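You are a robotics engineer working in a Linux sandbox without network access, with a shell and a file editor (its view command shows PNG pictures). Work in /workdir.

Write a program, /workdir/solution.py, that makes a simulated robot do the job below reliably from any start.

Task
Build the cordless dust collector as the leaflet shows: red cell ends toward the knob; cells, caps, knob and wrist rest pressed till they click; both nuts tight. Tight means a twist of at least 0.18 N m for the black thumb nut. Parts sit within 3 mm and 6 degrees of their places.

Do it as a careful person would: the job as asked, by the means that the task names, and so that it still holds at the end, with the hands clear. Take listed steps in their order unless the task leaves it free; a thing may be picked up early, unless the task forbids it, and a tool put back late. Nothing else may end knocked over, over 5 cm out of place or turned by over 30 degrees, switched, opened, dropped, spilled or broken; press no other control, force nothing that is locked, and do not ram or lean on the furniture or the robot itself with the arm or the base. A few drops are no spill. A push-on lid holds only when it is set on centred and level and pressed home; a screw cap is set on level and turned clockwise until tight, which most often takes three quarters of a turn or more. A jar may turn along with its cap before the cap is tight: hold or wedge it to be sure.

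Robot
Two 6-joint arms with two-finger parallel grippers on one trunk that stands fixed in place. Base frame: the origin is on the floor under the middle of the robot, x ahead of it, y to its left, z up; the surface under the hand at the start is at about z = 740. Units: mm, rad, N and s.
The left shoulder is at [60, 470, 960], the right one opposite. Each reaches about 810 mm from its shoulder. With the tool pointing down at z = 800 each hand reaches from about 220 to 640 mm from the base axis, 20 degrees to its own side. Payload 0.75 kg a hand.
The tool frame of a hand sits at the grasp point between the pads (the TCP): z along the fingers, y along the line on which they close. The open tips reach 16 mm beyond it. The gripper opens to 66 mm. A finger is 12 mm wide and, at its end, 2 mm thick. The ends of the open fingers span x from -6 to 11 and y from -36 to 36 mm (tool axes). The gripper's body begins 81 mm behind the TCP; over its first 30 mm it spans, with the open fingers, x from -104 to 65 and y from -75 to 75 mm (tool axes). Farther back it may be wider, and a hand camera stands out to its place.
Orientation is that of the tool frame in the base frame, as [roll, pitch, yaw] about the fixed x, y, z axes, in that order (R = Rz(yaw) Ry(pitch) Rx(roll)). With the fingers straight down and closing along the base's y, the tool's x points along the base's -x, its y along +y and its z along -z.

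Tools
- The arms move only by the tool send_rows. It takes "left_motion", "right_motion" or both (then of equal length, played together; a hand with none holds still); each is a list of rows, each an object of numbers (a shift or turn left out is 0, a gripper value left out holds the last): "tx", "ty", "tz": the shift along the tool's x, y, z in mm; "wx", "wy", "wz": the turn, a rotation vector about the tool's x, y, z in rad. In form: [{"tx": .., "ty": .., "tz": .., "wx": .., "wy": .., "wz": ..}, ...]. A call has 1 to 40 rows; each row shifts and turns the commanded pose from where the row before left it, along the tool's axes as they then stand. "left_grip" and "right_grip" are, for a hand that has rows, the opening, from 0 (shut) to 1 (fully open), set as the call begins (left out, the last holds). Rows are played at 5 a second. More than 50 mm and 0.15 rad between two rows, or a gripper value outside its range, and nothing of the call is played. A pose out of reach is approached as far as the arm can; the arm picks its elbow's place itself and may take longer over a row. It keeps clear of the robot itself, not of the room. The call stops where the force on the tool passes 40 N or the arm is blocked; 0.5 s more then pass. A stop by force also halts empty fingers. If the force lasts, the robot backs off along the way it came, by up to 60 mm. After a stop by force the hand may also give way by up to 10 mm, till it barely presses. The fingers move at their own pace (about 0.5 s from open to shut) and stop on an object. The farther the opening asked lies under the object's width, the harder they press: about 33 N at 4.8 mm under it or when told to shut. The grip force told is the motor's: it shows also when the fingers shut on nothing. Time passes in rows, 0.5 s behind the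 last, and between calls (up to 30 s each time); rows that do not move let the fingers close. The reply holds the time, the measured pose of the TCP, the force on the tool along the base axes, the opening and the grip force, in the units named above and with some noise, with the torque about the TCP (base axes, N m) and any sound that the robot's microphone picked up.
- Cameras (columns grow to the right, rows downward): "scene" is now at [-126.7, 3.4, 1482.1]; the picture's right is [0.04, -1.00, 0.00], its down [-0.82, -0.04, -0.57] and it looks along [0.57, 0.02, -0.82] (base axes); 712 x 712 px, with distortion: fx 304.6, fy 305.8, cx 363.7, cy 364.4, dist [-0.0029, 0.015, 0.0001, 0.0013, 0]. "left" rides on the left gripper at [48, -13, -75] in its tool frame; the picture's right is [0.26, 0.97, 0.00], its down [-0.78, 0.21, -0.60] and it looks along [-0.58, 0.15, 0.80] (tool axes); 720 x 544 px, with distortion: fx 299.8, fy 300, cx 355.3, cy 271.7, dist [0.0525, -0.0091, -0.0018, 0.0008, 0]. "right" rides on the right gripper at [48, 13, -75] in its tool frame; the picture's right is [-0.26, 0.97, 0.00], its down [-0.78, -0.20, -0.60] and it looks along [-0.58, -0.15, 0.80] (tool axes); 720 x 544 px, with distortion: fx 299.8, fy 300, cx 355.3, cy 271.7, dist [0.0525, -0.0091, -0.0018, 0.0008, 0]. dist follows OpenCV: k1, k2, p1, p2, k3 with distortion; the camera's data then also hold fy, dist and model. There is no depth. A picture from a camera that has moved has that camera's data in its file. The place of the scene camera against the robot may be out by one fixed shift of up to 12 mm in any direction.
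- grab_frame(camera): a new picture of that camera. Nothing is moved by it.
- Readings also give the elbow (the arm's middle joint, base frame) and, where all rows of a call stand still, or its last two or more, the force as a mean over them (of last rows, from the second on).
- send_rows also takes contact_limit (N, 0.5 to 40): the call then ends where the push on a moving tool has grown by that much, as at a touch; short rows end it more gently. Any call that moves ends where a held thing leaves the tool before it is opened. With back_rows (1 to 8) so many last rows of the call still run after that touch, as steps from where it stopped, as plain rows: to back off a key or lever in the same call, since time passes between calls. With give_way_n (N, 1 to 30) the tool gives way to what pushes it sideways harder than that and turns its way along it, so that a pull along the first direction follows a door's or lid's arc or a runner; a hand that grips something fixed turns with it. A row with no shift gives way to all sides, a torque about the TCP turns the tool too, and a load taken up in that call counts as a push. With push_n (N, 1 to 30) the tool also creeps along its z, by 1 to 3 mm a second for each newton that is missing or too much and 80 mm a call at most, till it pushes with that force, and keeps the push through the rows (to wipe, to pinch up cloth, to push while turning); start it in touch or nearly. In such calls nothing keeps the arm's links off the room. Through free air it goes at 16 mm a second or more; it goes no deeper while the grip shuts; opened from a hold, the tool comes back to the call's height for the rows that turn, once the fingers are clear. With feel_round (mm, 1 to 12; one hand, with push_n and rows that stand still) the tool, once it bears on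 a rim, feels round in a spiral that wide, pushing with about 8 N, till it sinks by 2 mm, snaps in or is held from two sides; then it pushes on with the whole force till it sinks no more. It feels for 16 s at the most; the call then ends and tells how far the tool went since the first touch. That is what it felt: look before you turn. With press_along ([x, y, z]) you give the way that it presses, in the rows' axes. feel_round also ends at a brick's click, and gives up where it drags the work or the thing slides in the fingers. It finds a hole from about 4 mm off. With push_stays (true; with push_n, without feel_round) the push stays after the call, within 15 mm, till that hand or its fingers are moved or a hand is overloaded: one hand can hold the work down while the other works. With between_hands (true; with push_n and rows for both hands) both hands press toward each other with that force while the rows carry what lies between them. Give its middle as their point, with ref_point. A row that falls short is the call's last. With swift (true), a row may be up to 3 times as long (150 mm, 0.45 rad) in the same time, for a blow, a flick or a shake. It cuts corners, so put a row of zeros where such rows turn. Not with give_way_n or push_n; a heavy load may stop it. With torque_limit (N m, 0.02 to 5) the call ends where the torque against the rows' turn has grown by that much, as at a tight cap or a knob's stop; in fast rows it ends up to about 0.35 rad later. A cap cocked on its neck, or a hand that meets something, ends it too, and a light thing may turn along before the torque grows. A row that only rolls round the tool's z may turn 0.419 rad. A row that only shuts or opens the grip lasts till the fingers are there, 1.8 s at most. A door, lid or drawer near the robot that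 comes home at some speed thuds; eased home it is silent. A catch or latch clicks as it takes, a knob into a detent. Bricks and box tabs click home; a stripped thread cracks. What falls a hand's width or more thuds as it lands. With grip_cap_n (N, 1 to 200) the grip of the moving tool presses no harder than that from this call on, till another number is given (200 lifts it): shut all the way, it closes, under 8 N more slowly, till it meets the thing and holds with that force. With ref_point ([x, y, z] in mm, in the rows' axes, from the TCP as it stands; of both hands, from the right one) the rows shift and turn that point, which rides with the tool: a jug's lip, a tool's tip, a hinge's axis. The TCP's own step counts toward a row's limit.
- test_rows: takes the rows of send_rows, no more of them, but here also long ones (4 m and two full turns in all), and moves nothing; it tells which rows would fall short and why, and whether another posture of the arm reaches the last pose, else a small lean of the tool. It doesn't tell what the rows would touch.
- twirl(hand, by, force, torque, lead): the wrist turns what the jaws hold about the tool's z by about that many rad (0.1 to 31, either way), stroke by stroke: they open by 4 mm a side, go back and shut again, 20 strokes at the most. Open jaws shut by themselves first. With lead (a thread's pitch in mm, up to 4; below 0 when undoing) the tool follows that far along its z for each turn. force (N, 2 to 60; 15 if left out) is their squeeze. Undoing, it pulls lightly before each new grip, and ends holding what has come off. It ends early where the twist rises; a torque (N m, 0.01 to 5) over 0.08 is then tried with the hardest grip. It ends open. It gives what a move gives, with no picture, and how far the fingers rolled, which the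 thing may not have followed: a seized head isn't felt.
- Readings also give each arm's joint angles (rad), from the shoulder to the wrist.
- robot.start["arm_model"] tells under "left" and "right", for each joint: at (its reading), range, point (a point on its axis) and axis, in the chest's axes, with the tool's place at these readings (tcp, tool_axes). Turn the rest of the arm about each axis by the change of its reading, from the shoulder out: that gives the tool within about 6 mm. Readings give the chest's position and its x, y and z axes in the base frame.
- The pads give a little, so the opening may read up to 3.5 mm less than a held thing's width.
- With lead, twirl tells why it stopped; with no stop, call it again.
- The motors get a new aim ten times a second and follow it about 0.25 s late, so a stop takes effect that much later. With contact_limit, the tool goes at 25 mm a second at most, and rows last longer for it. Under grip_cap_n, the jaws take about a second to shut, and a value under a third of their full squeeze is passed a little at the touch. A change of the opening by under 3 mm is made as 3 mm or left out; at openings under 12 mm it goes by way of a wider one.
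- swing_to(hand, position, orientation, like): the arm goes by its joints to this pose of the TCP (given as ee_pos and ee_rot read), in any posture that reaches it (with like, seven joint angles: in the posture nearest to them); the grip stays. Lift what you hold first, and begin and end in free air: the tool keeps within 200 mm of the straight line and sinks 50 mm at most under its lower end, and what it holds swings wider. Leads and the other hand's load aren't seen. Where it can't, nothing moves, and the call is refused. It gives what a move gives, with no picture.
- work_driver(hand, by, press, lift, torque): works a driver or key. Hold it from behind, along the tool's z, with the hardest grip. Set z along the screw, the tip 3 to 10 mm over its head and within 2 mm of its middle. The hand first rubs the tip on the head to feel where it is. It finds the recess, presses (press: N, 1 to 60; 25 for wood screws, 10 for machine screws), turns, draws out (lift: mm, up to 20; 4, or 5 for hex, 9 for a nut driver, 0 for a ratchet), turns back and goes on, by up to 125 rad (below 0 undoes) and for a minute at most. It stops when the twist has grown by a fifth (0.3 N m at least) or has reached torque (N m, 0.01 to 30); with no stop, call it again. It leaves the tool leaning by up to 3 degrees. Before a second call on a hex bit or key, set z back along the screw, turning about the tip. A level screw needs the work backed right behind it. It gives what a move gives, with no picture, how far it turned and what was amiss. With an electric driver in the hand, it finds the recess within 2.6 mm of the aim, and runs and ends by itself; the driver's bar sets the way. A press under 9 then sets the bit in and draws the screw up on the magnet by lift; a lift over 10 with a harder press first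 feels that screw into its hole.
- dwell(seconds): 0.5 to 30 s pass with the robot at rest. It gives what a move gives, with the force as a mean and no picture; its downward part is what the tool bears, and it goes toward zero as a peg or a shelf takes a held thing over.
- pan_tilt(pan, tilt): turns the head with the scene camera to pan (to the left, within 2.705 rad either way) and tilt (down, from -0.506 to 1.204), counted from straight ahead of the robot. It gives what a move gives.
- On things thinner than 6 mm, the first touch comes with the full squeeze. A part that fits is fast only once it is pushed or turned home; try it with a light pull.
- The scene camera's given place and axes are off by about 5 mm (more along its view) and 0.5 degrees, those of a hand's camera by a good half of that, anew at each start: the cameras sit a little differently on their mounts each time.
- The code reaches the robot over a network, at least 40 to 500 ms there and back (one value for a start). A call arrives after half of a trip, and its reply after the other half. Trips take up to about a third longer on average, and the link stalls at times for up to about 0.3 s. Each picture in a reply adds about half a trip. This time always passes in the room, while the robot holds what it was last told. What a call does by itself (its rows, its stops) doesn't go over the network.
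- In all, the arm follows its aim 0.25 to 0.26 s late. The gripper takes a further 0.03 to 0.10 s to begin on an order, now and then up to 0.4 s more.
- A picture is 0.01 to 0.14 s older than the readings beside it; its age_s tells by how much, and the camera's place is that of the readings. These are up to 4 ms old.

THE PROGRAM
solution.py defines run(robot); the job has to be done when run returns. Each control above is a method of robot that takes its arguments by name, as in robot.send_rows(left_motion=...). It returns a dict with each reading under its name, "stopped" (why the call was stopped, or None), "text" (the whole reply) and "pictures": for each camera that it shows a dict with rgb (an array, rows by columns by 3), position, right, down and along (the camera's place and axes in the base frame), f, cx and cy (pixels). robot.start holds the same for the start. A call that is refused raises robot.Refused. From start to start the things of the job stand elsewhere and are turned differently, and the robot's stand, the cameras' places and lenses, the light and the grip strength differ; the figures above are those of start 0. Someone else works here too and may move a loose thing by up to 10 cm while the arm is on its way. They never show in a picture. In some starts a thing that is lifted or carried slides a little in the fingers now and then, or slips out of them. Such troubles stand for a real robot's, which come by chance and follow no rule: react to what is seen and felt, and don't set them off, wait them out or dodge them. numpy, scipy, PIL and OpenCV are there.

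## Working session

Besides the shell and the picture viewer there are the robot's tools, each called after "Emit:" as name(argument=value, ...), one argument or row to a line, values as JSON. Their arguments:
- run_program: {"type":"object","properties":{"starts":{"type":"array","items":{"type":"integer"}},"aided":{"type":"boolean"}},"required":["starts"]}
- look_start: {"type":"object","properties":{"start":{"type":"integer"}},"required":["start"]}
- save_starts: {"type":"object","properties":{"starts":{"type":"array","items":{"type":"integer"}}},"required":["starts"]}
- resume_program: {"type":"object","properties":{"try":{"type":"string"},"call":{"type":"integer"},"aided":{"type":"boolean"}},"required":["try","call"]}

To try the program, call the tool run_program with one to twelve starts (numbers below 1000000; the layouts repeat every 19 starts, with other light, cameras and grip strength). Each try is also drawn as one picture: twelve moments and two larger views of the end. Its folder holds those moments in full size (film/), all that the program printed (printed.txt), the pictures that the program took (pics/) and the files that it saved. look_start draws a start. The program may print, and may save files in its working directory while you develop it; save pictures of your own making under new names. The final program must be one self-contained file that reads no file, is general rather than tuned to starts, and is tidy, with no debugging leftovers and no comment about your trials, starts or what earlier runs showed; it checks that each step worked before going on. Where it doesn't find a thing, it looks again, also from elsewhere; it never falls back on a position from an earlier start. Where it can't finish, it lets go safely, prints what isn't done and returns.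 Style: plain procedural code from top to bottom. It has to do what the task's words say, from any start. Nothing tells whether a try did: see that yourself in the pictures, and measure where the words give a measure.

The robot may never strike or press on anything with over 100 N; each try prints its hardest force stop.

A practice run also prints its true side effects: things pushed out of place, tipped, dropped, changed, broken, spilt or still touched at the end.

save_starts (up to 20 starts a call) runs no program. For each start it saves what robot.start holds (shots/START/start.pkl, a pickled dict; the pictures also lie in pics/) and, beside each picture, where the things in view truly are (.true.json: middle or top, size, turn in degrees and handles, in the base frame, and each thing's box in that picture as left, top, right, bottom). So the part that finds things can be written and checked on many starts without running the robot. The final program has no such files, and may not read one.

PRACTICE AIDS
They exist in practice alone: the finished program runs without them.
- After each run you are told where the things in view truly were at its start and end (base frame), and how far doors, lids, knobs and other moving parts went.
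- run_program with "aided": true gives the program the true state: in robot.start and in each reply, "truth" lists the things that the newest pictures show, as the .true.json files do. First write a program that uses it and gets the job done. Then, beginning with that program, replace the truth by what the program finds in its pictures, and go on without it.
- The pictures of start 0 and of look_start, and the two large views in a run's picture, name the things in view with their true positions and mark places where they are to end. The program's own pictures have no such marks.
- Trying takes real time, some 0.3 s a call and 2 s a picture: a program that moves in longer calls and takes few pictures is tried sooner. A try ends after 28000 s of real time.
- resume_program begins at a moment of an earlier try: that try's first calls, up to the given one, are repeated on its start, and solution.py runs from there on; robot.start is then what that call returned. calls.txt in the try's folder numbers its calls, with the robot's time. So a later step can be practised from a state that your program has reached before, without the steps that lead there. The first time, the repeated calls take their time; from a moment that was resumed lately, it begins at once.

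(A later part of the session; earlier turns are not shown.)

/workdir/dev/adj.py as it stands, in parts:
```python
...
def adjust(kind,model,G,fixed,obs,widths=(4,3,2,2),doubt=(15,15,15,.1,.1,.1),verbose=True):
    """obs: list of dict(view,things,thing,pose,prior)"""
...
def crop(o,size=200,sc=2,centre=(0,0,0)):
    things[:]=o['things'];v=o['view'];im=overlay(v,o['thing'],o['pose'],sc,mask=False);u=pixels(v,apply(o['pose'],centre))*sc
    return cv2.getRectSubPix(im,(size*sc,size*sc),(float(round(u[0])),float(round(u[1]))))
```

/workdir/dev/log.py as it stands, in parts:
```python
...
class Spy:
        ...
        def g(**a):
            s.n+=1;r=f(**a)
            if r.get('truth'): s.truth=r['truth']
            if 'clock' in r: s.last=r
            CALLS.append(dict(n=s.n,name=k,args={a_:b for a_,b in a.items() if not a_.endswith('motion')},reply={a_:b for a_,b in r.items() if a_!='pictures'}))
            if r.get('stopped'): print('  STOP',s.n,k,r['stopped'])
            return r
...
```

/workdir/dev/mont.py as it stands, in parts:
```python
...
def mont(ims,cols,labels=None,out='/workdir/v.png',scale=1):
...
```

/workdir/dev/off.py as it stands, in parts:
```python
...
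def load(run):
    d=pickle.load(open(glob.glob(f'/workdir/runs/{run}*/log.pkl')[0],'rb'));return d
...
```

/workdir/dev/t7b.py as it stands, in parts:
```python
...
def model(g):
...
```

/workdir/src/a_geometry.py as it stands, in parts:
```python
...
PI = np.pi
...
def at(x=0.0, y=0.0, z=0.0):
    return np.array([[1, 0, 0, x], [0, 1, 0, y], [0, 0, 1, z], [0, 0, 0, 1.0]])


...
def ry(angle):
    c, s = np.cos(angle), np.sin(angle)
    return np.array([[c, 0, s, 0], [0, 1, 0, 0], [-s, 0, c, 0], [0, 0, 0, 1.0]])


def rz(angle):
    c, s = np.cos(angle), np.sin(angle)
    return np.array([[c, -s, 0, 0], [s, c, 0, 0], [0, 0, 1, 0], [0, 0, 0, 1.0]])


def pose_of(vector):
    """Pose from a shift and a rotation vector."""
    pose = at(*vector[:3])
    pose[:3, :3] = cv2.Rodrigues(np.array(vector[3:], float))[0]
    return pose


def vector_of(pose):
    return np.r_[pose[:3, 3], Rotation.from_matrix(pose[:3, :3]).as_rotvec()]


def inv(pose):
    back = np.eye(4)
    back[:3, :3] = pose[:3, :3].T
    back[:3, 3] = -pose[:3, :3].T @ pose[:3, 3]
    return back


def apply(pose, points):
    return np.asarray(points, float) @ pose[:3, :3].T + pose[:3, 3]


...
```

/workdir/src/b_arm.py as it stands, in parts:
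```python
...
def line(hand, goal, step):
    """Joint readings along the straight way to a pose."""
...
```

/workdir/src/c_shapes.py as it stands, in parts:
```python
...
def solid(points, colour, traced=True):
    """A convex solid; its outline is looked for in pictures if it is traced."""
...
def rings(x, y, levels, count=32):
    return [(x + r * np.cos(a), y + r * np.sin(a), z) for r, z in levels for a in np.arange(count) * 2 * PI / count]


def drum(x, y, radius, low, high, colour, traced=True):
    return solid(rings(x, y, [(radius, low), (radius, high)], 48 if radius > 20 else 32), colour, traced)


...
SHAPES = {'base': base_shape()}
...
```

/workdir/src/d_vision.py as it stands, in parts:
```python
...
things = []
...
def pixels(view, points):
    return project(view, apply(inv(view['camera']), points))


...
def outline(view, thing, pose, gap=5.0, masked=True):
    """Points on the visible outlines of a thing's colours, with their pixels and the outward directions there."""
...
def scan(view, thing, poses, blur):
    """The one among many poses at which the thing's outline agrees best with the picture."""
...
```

View /workdir/v.png

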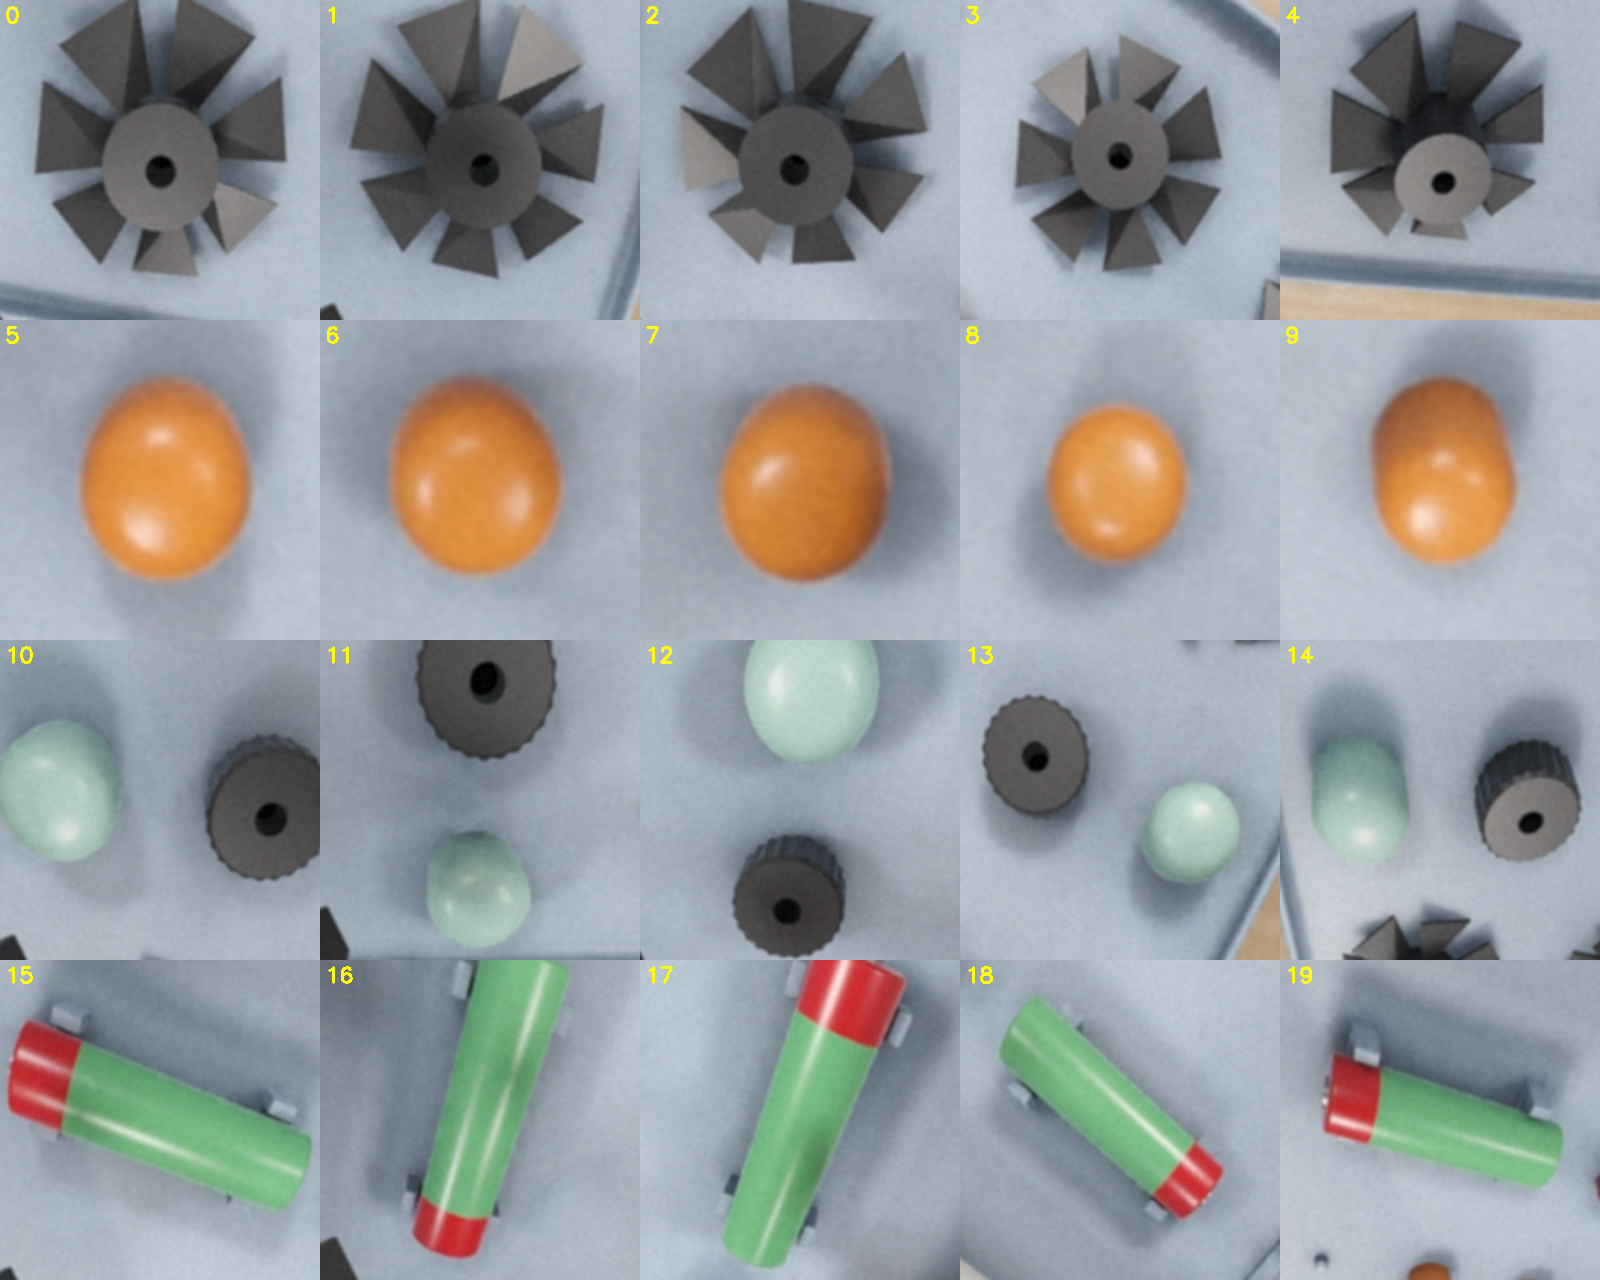

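```bash
cd /workdir/dev; cat >> adj.py <<'E'
def views(name,idx):
    V=pickle.load(open(f'/workdir/dev/{name}.pkl','rb'));out=[]
    for i in idx: v=V[i];v['smooth']=cv2.GaussianBlur(v['rgb'].astype(np.float32),(0,0),0.6);out.append(v)
    return out
def multi(kind,model,G,fixed,V,P0,doubt,yaws=(0,),rng=4,rounds=3,widths=(5,3,2)):
    SHAPES[kind]=model(G);t=dict(kind=kind,pose=P0);things[:]=[t];obs=[];a=np.arange(-rng,rng+.1,rng/5)
    for v in V:
        if len(outline(v,t,P0)['points'])<15: continue
        p=scan(v,t,[at(x,y)@P0@rz(w) for w in yaws for x in a for y in a],1.2)
        obs.append(dict(view=v,things=[t],thing=t,pose=p,prior=p))
    for r in range(rounds):
        m=np.median([vector_of(inv(P0)@o['pose']) for o in obs],0);P0=P0@pose_of(m)
        for o in obs:o['prior']=P0
        G=adjust(kind,model,G,fixed,obs,widths if r==0 else (2,),doubt,r==rounds-1)
    print('  at',P0[:3,3],np.degrees(Rotation.from_matrix(P0[:3,:3]).as_euler('xyz')),len(obs),'sd',np.std([vector_of(inv(P0)@o['pose']) for o in obs],0)*[1,1,1,57,57,57])
    return G,obs
E
cat > t9.py <<'E'
from adj import *
V=views('V19',range(25));ims=[]
def dome(g,c): return [solid(rings(0,0,[(g['r'],0)]+[(g['r']-g['a']*(1-np.cos(t)),g['h']-g['b']*(1-np.sin(t))) for t in np.linspace(0,PI/2,6)],24),c)]
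D=(.7,.7,.7,.002,.002,.01)
G,o=multi('cap',lambda g:dome(g,'orange'),dict(r=9,h=14,a=6,b=6),[],V[5:10],at(464,-183,744),D);ims+=[crop(o[i],100,3,(0,0,7)) for i in(0,3,4)]
G,o=multi('knob',lambda g:dome(g,'mint'),dict(r=12,h=19,a=8,b=8),[],V[10:15],at(463,-356,744),D);ims+=[crop(o[i],100,3,(0,0,9)) for i in(0,4)]
G,o=multi('nut',lambda g:[drum(0,0,g['r'],0,g['h'],'dark'),drum(0,0,g['b'],g['h'],g['h']+.05,'hole')],dict(r=12.8,h=14,b=3.2),[],V[10:15],at(463,-313,744),D);ims+=[crop(o[i],100,3,(0,0,9)) for i in(0,4)]
def cell(g):
    S=[solid(apply(ry(PI/2),rings(0,0,[(g['r']-g['c'],g['x0']),(g['r'],g['x0']+g['c']),(g['r'],g['x1'])])),'green'),solid(apply(ry(PI/2),rings(0,0,[(g['r2'],g['x1']),(g['r2'],g['x2']-g['c']),(g['r2']-g['c'],g['x2'])])),'red')];return S
G,o=multi('cell',cell,dict(r=9,r2=9,c=.6,x0=-32.5,x1=21,x2=31.5),['x0'],V[15:20],at(392,-248,757)@rz(-PI/2),(.7,.7,.7,.001,.02,.02));ims+=[crop(o[i],150,2) for i in(0,3,4)]
def rotor(g):
    S=[drum(0,0,g['r']-.02,0,17.9,'dark'),drum(0,0,g['r'],17.9,18,'face'),drum(0,0,g['b'],18,18.05,'hole')]
    for k in range(9): S.append(solid(apply(rz(k*2*PI/9),[(11,g['y1'],g['z1']),(11,g['y2'],g['z2']),(g['x3'],g['y3'],g['z3']),(g['x4'],-g['y3'],g['z4']),(g['x3'],g['y3'],g['z3']-g['t']),(g['x4'],-g['y3'],g['z4']-g['t'])]),'dark'))
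    return S
G,o=multi('rotor',rotor,dict(r=12,b=3.2,y1=2,z1=4,y2=-2,z2=4,x3=30,y3=8,z3=4.5,x4=30,z4=4.5,t=1),[],V[0:5],at(538,-248,744),(.7,.7,.7,.002,.002,.02),yaws=np.radians(np.arange(-20,21,2.5)),rounds=5,widths=(8,6,4,3,2));ims+=[crop(o[i],200,3,(0,0,9))[::2,::2] if 0 else cv2.resize(crop(o[i],200,2,(0,0,9)),(300,300),interpolation=3) for i in range(5)]
mont(ims,5)
E
python3 t9.py
```

```text
cap n 218 med 0.13 share 1.0 r=8.79(0.06), h=14.00(0.61), a=5.10(1.12), b=5.05(0.96)
  at [ 463.61 -182.48  744.32] [ 0.01  0.01 -0.01] 5 sd [0.39 0.34 0.13 0.   0.   0.01]
knob n 299 med 0.38 share 0.95 r=11.88(0.06), h=19.66(0.58), a=6.41(1.02), b=7.04(0.89)
  at [ 463.03 -355.25  744.15] [ 0.   -0.   -0.04] 5 sd [0.39 0.32 0.26 0.01 0.01 0.02]
nut n 385 med 0.35 share 0.97 r=12.98(0.06), h=12.50(0.27), b=3.26(0.04)
  at [ 463.39 -312.2   744.43] [-0.01  0.01  0.01] 5 sd [0.49 0.47 0.3  0.01 0.01 0.03]
cell n 621 med 0.15 share 0.98 r=8.83(0.03), r2=8.81(0.05), c=0.66(0.14), x1=19.60(0.15), x2=30.80(0.18)
  at [ 391.99 -247.45  757.28] [ -0.     0.32 -90.44] 5 sd [0.34 0.36 0.2  0.   0.36 0.28]
rotor n 1715 med 0.42 share 0.38 r=13.02(0.04), b=3.27(0.04), y1=2.33(0.22), z1=2.40(0.79), y2=-0.59(1.41), z2=3.75(0.83), x3=29.27(0.36), y3=7.90(0.13), z3=4.54(0.73), x4=29.86(0.36), z4=2.13(0.73), t=4.47(0.30)
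  at [ 538.59 -247.56  744.16] [-0.08  0.04 -4.48] 5 sd [0.5  0.38 0.17 0.02 0.01 4.04]
```

View /workdir/v.png

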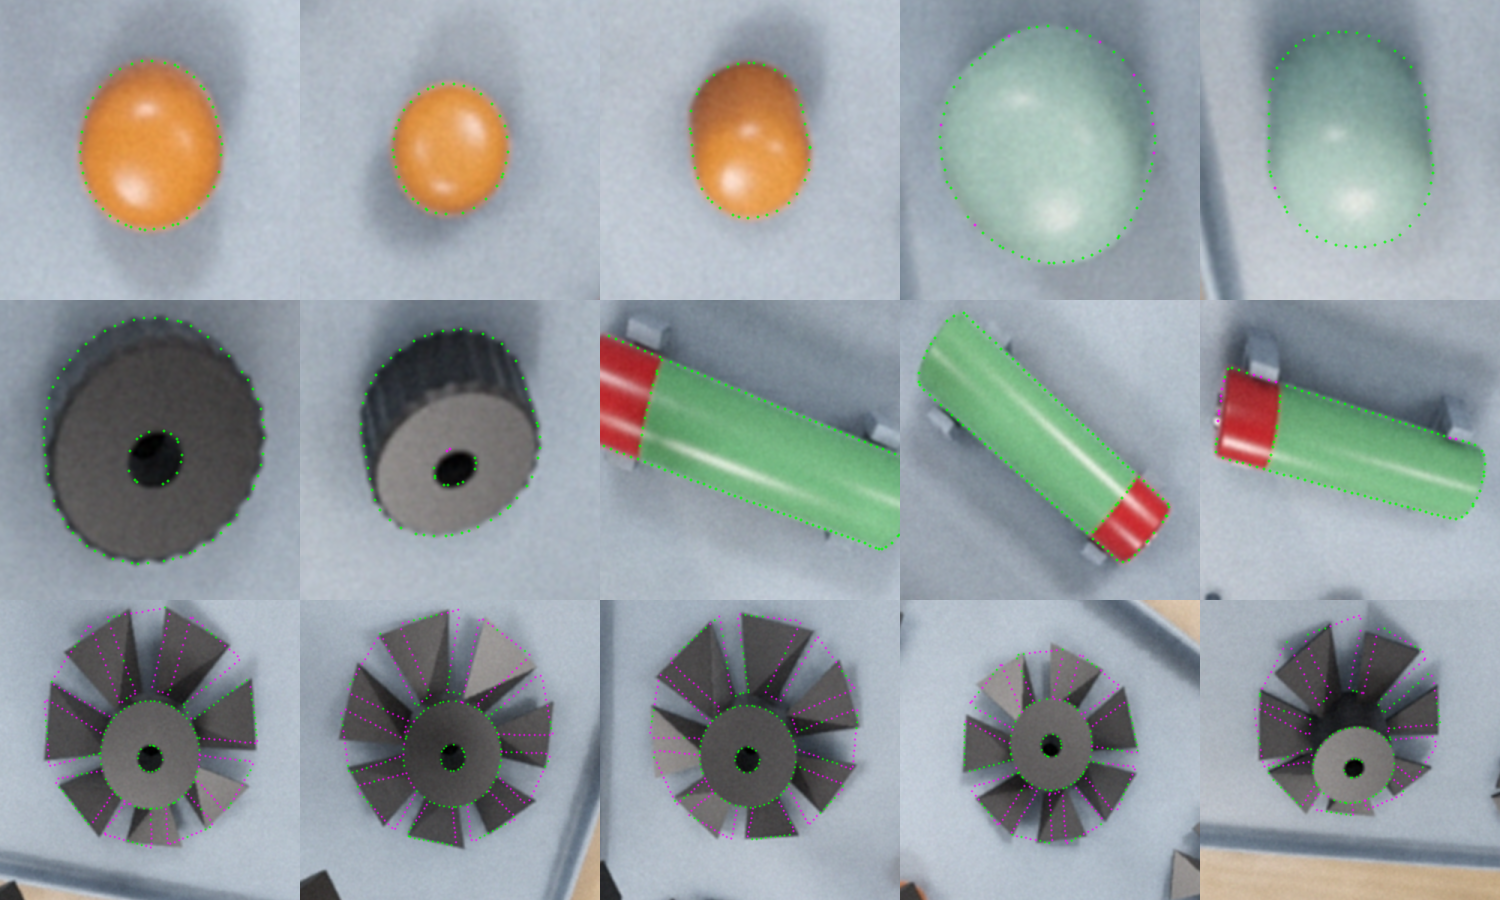

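```bash
cd /workdir/dev; cat > t9b.py <<'E'
from adj import *
V=views('V19',range(40));ims=[]
D=(.7,.7,.7,.002,.002,.01)
G,o=multi('nut',lambda g:[drum(0,0,g['r'],g['z0'],g['h'],'dark'),drum(0,0,g['b'],g['h'],g['h']+.05,'hole')],dict(r=12.8,h=14,b=3.2,z0=.5),['h'],V[10:15],at(463,-313,744),(1,1,1.5,.002,.002,.01))
def rotor(g):
    S=[drum(0,0,g['r']-.02,0,17.9,'dark'),drum(0,0,g['r'],17.9,18,'face'),drum(0,0,g['b'],18,18.05,'hole')]
    for k in range(7): S.append(solid(apply(rz(k*2*PI/7),[(x,y,z-t) for x,y,z in[(12,g['y1'],g['z1']),(12,g['y2'],g['z2']),(g['x3'],g['y3'],g['z3']),(g['x4'],-g['y3'],g['z4'])] for t in(0,1)]),'dark'))
    return S
G,o=multi('rotor',rotor,dict(r=13,b=3.27,y1=3,z1=4.1,y2=-3,z2=4,x3=30,y3=8,z3=4.5,x4=30,z4=4.6),[],V[0:5],at(538,-248,744),(.7,.7,.7,.002,.002,.02),yaws=np.radians(np.arange(-26,27,2.)),rounds=8,widths=(8,6,4,3,2));ims+=[cv2.resize(crop(o[i],200,2,(0,0,9)),(320,320),interpolation=3) for i in range(5)]
ims+=[cv2.resize(V[i]['rgb'],(320,242),interpolation=3) for i in range(20,40)]
mont(ims,5,[0,1,2,3,4]+list(range(20,40)))
E
python3 t9b.py
```

```text
nut n 386 med 0.34 share 0.96 r=12.89(0.07), b=3.24(0.05), z0=1.91(0.31)
  at [ 463.29 -312.52  744.05] [-0.01  0.01  0.  ] 5 sd [0.22 0.29 0.41 0.01 0.   0.03]
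rotor n 1488 med 0.31 share 0.85 r=13.00(0.04), b=3.28(0.04), y1=3.76(0.14), z1=8.16(0.70), y2=-3.05(1.40), z2=-0.60(0.71), x3=29.21(0.68), y3=9.79(0.08), z3=5.66(0.68), x4=29.52(0.67), z4=2.74(0.69)
  at [ 538.39 -247.69  744.07] [ 0.15 -0.04 11.92] 5 sd [0.45 0.33 0.3  0.02 0.01 0.06]
```

View /workdir/v.png

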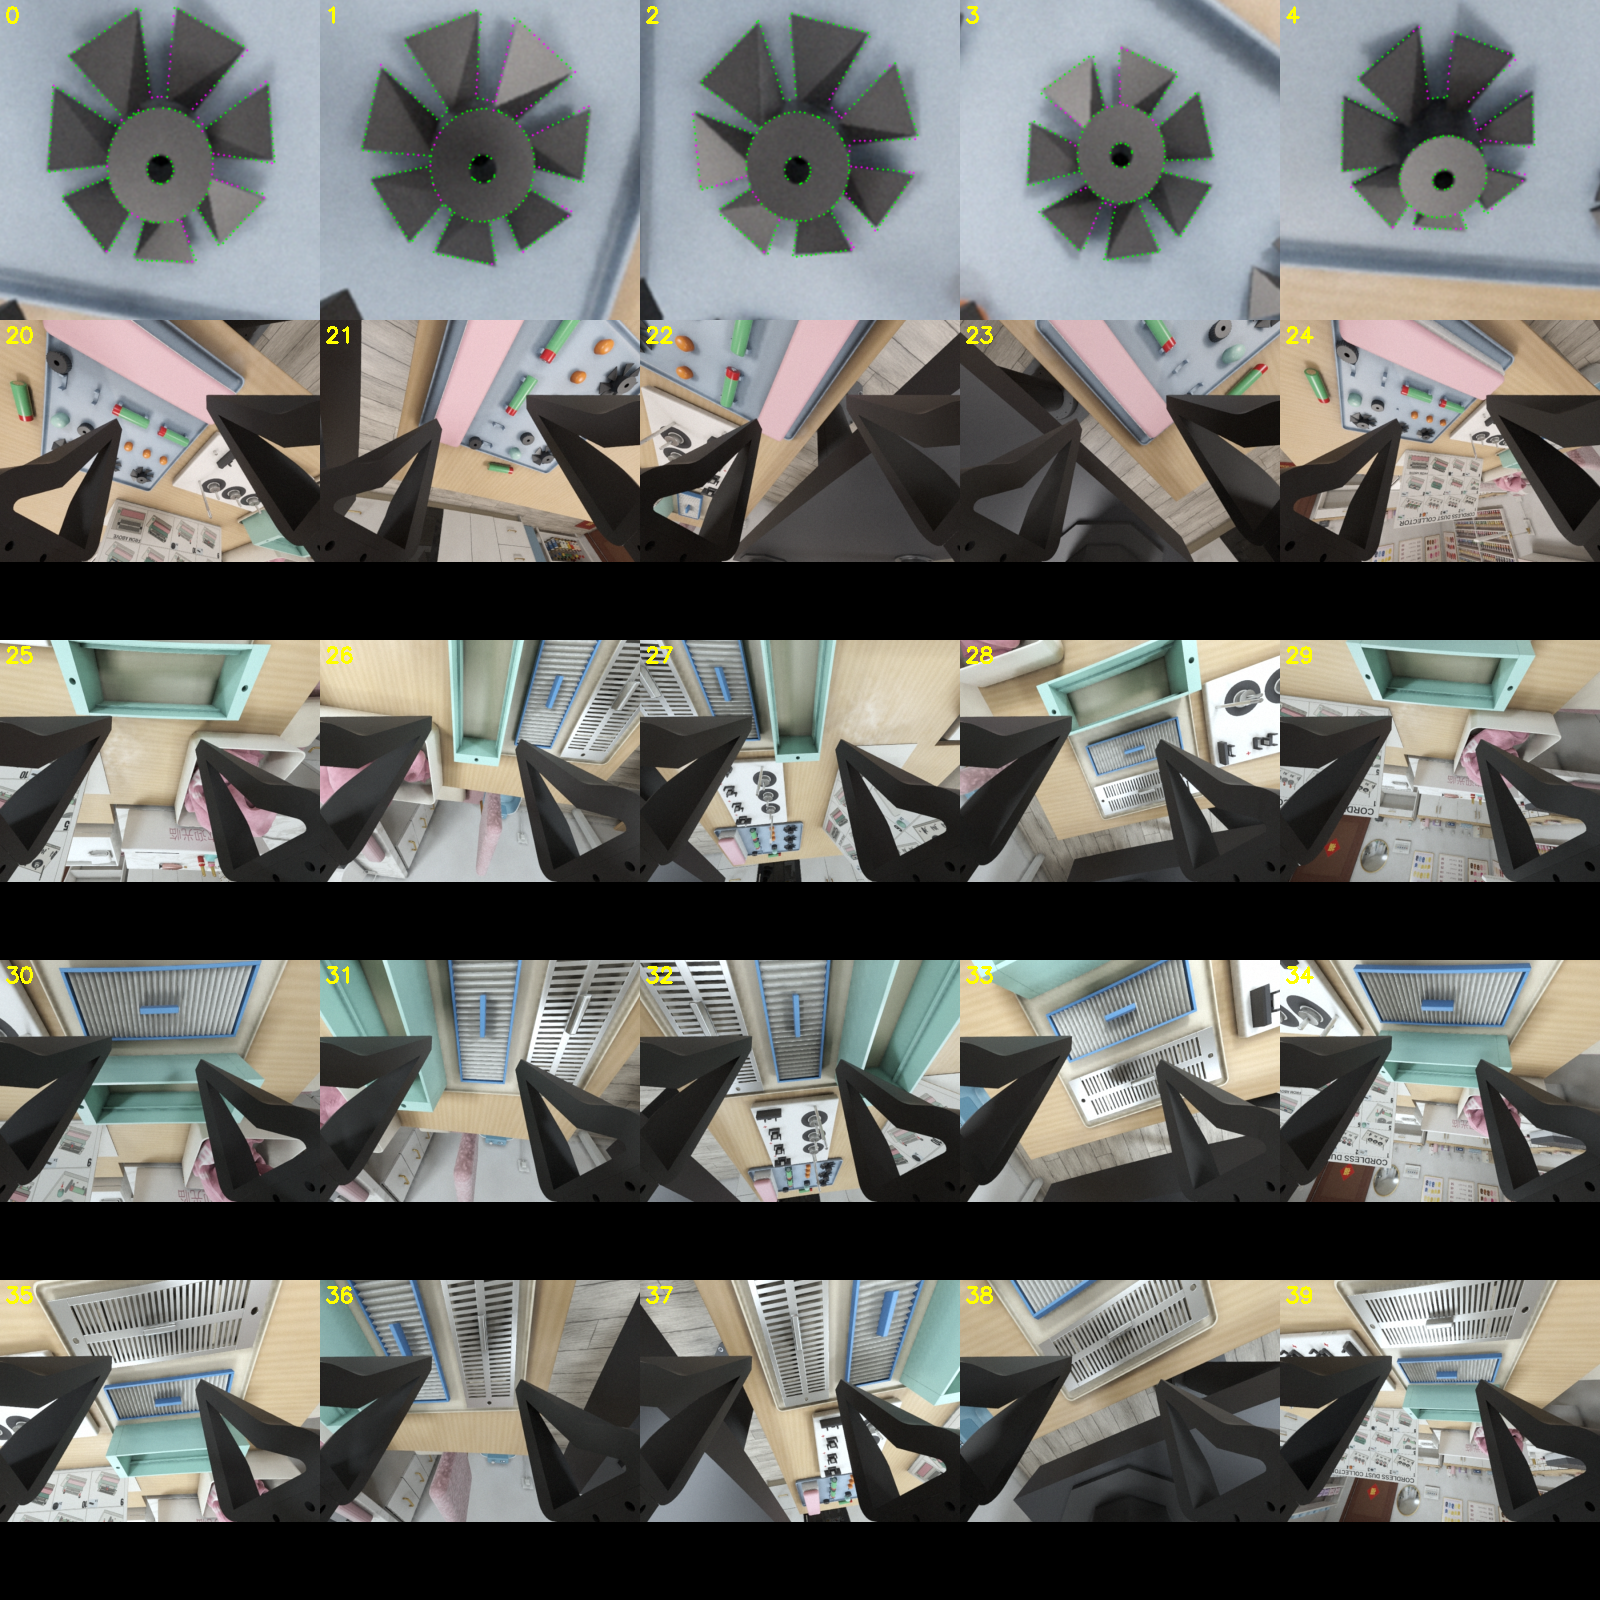

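```bash
cd /workdir/dev; cat >> adj.py <<'E'
def rect(v,P,xr,yr,z,s=3,axes=(0,1,2),grid=20):
    X,Y=np.meshgrid(np.arange(xr[0],xr[1],1/s),np.arange(yr[1],yr[0],-1/s));Q=np.zeros(X.shape+(3,));Q[...,axes[0]]=X;Q[...,axes[1]]=Y;Q[...,axes[2]]=z
    im=cv2.remap(v['rgb'],pixels(v,apply(P,Q)).astype(np.float32),None,cv2.INTER_CUBIC);o=im.copy()
    for x in range(int(np.ceil(xr[0]/grid))*grid,int(xr[1]),grid):
        c=int(round((x-xr[0])*s));cv2.line(o,(c,0),(c,o.shape[0]),(255,0,0),1);cv2.putText(im,str(x),(c+1,im.shape[0]-3),0,0.35,(255,0,255),1)
    for y in range(int(np.ceil(yr[0]/grid))*grid,int(yr[1]),grid):
        c=int(round((yr[1]-y)*s));cv2.line(o,(0,c),(o.shape[1],c),(255,0,0),1);cv2.putText(im,str(y),(1,c-1),0,0.35,(255,0,255),1)
    return cv2.addWeighted(im,0.8,o,0.2,0)
E
python3 - <<'E'
from adj import *
V=views('V19',range(40));a=rz(np.radians(-88.3))
H=at(543,372,744)@a;F=at(431,368,752)@a;Gr=at(323,365,752)@a;W=at(303,-247,744)@rz(-PI/2)
R=lambda i,P,z:rect(V[i],P,(-130,130),(-50,50),z)
mont([R(28,H,72),rect(V[29],H,(-130,130),(-10,90),38,axes=(0,2,1)),R(30,F,10),rect(V[34],F,(-130,130),(-30,70),0,axes=(0,2,1)),R(35,Gr,3),rect(V[39],Gr,(-130,130),(-30,70),0,axes=(0,2,1)),R(23,W,44),rect(V[16],W,(-130,130),(-20,80),28,axes=(0,2,1))],2)
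E
```

```text
(no output)
```

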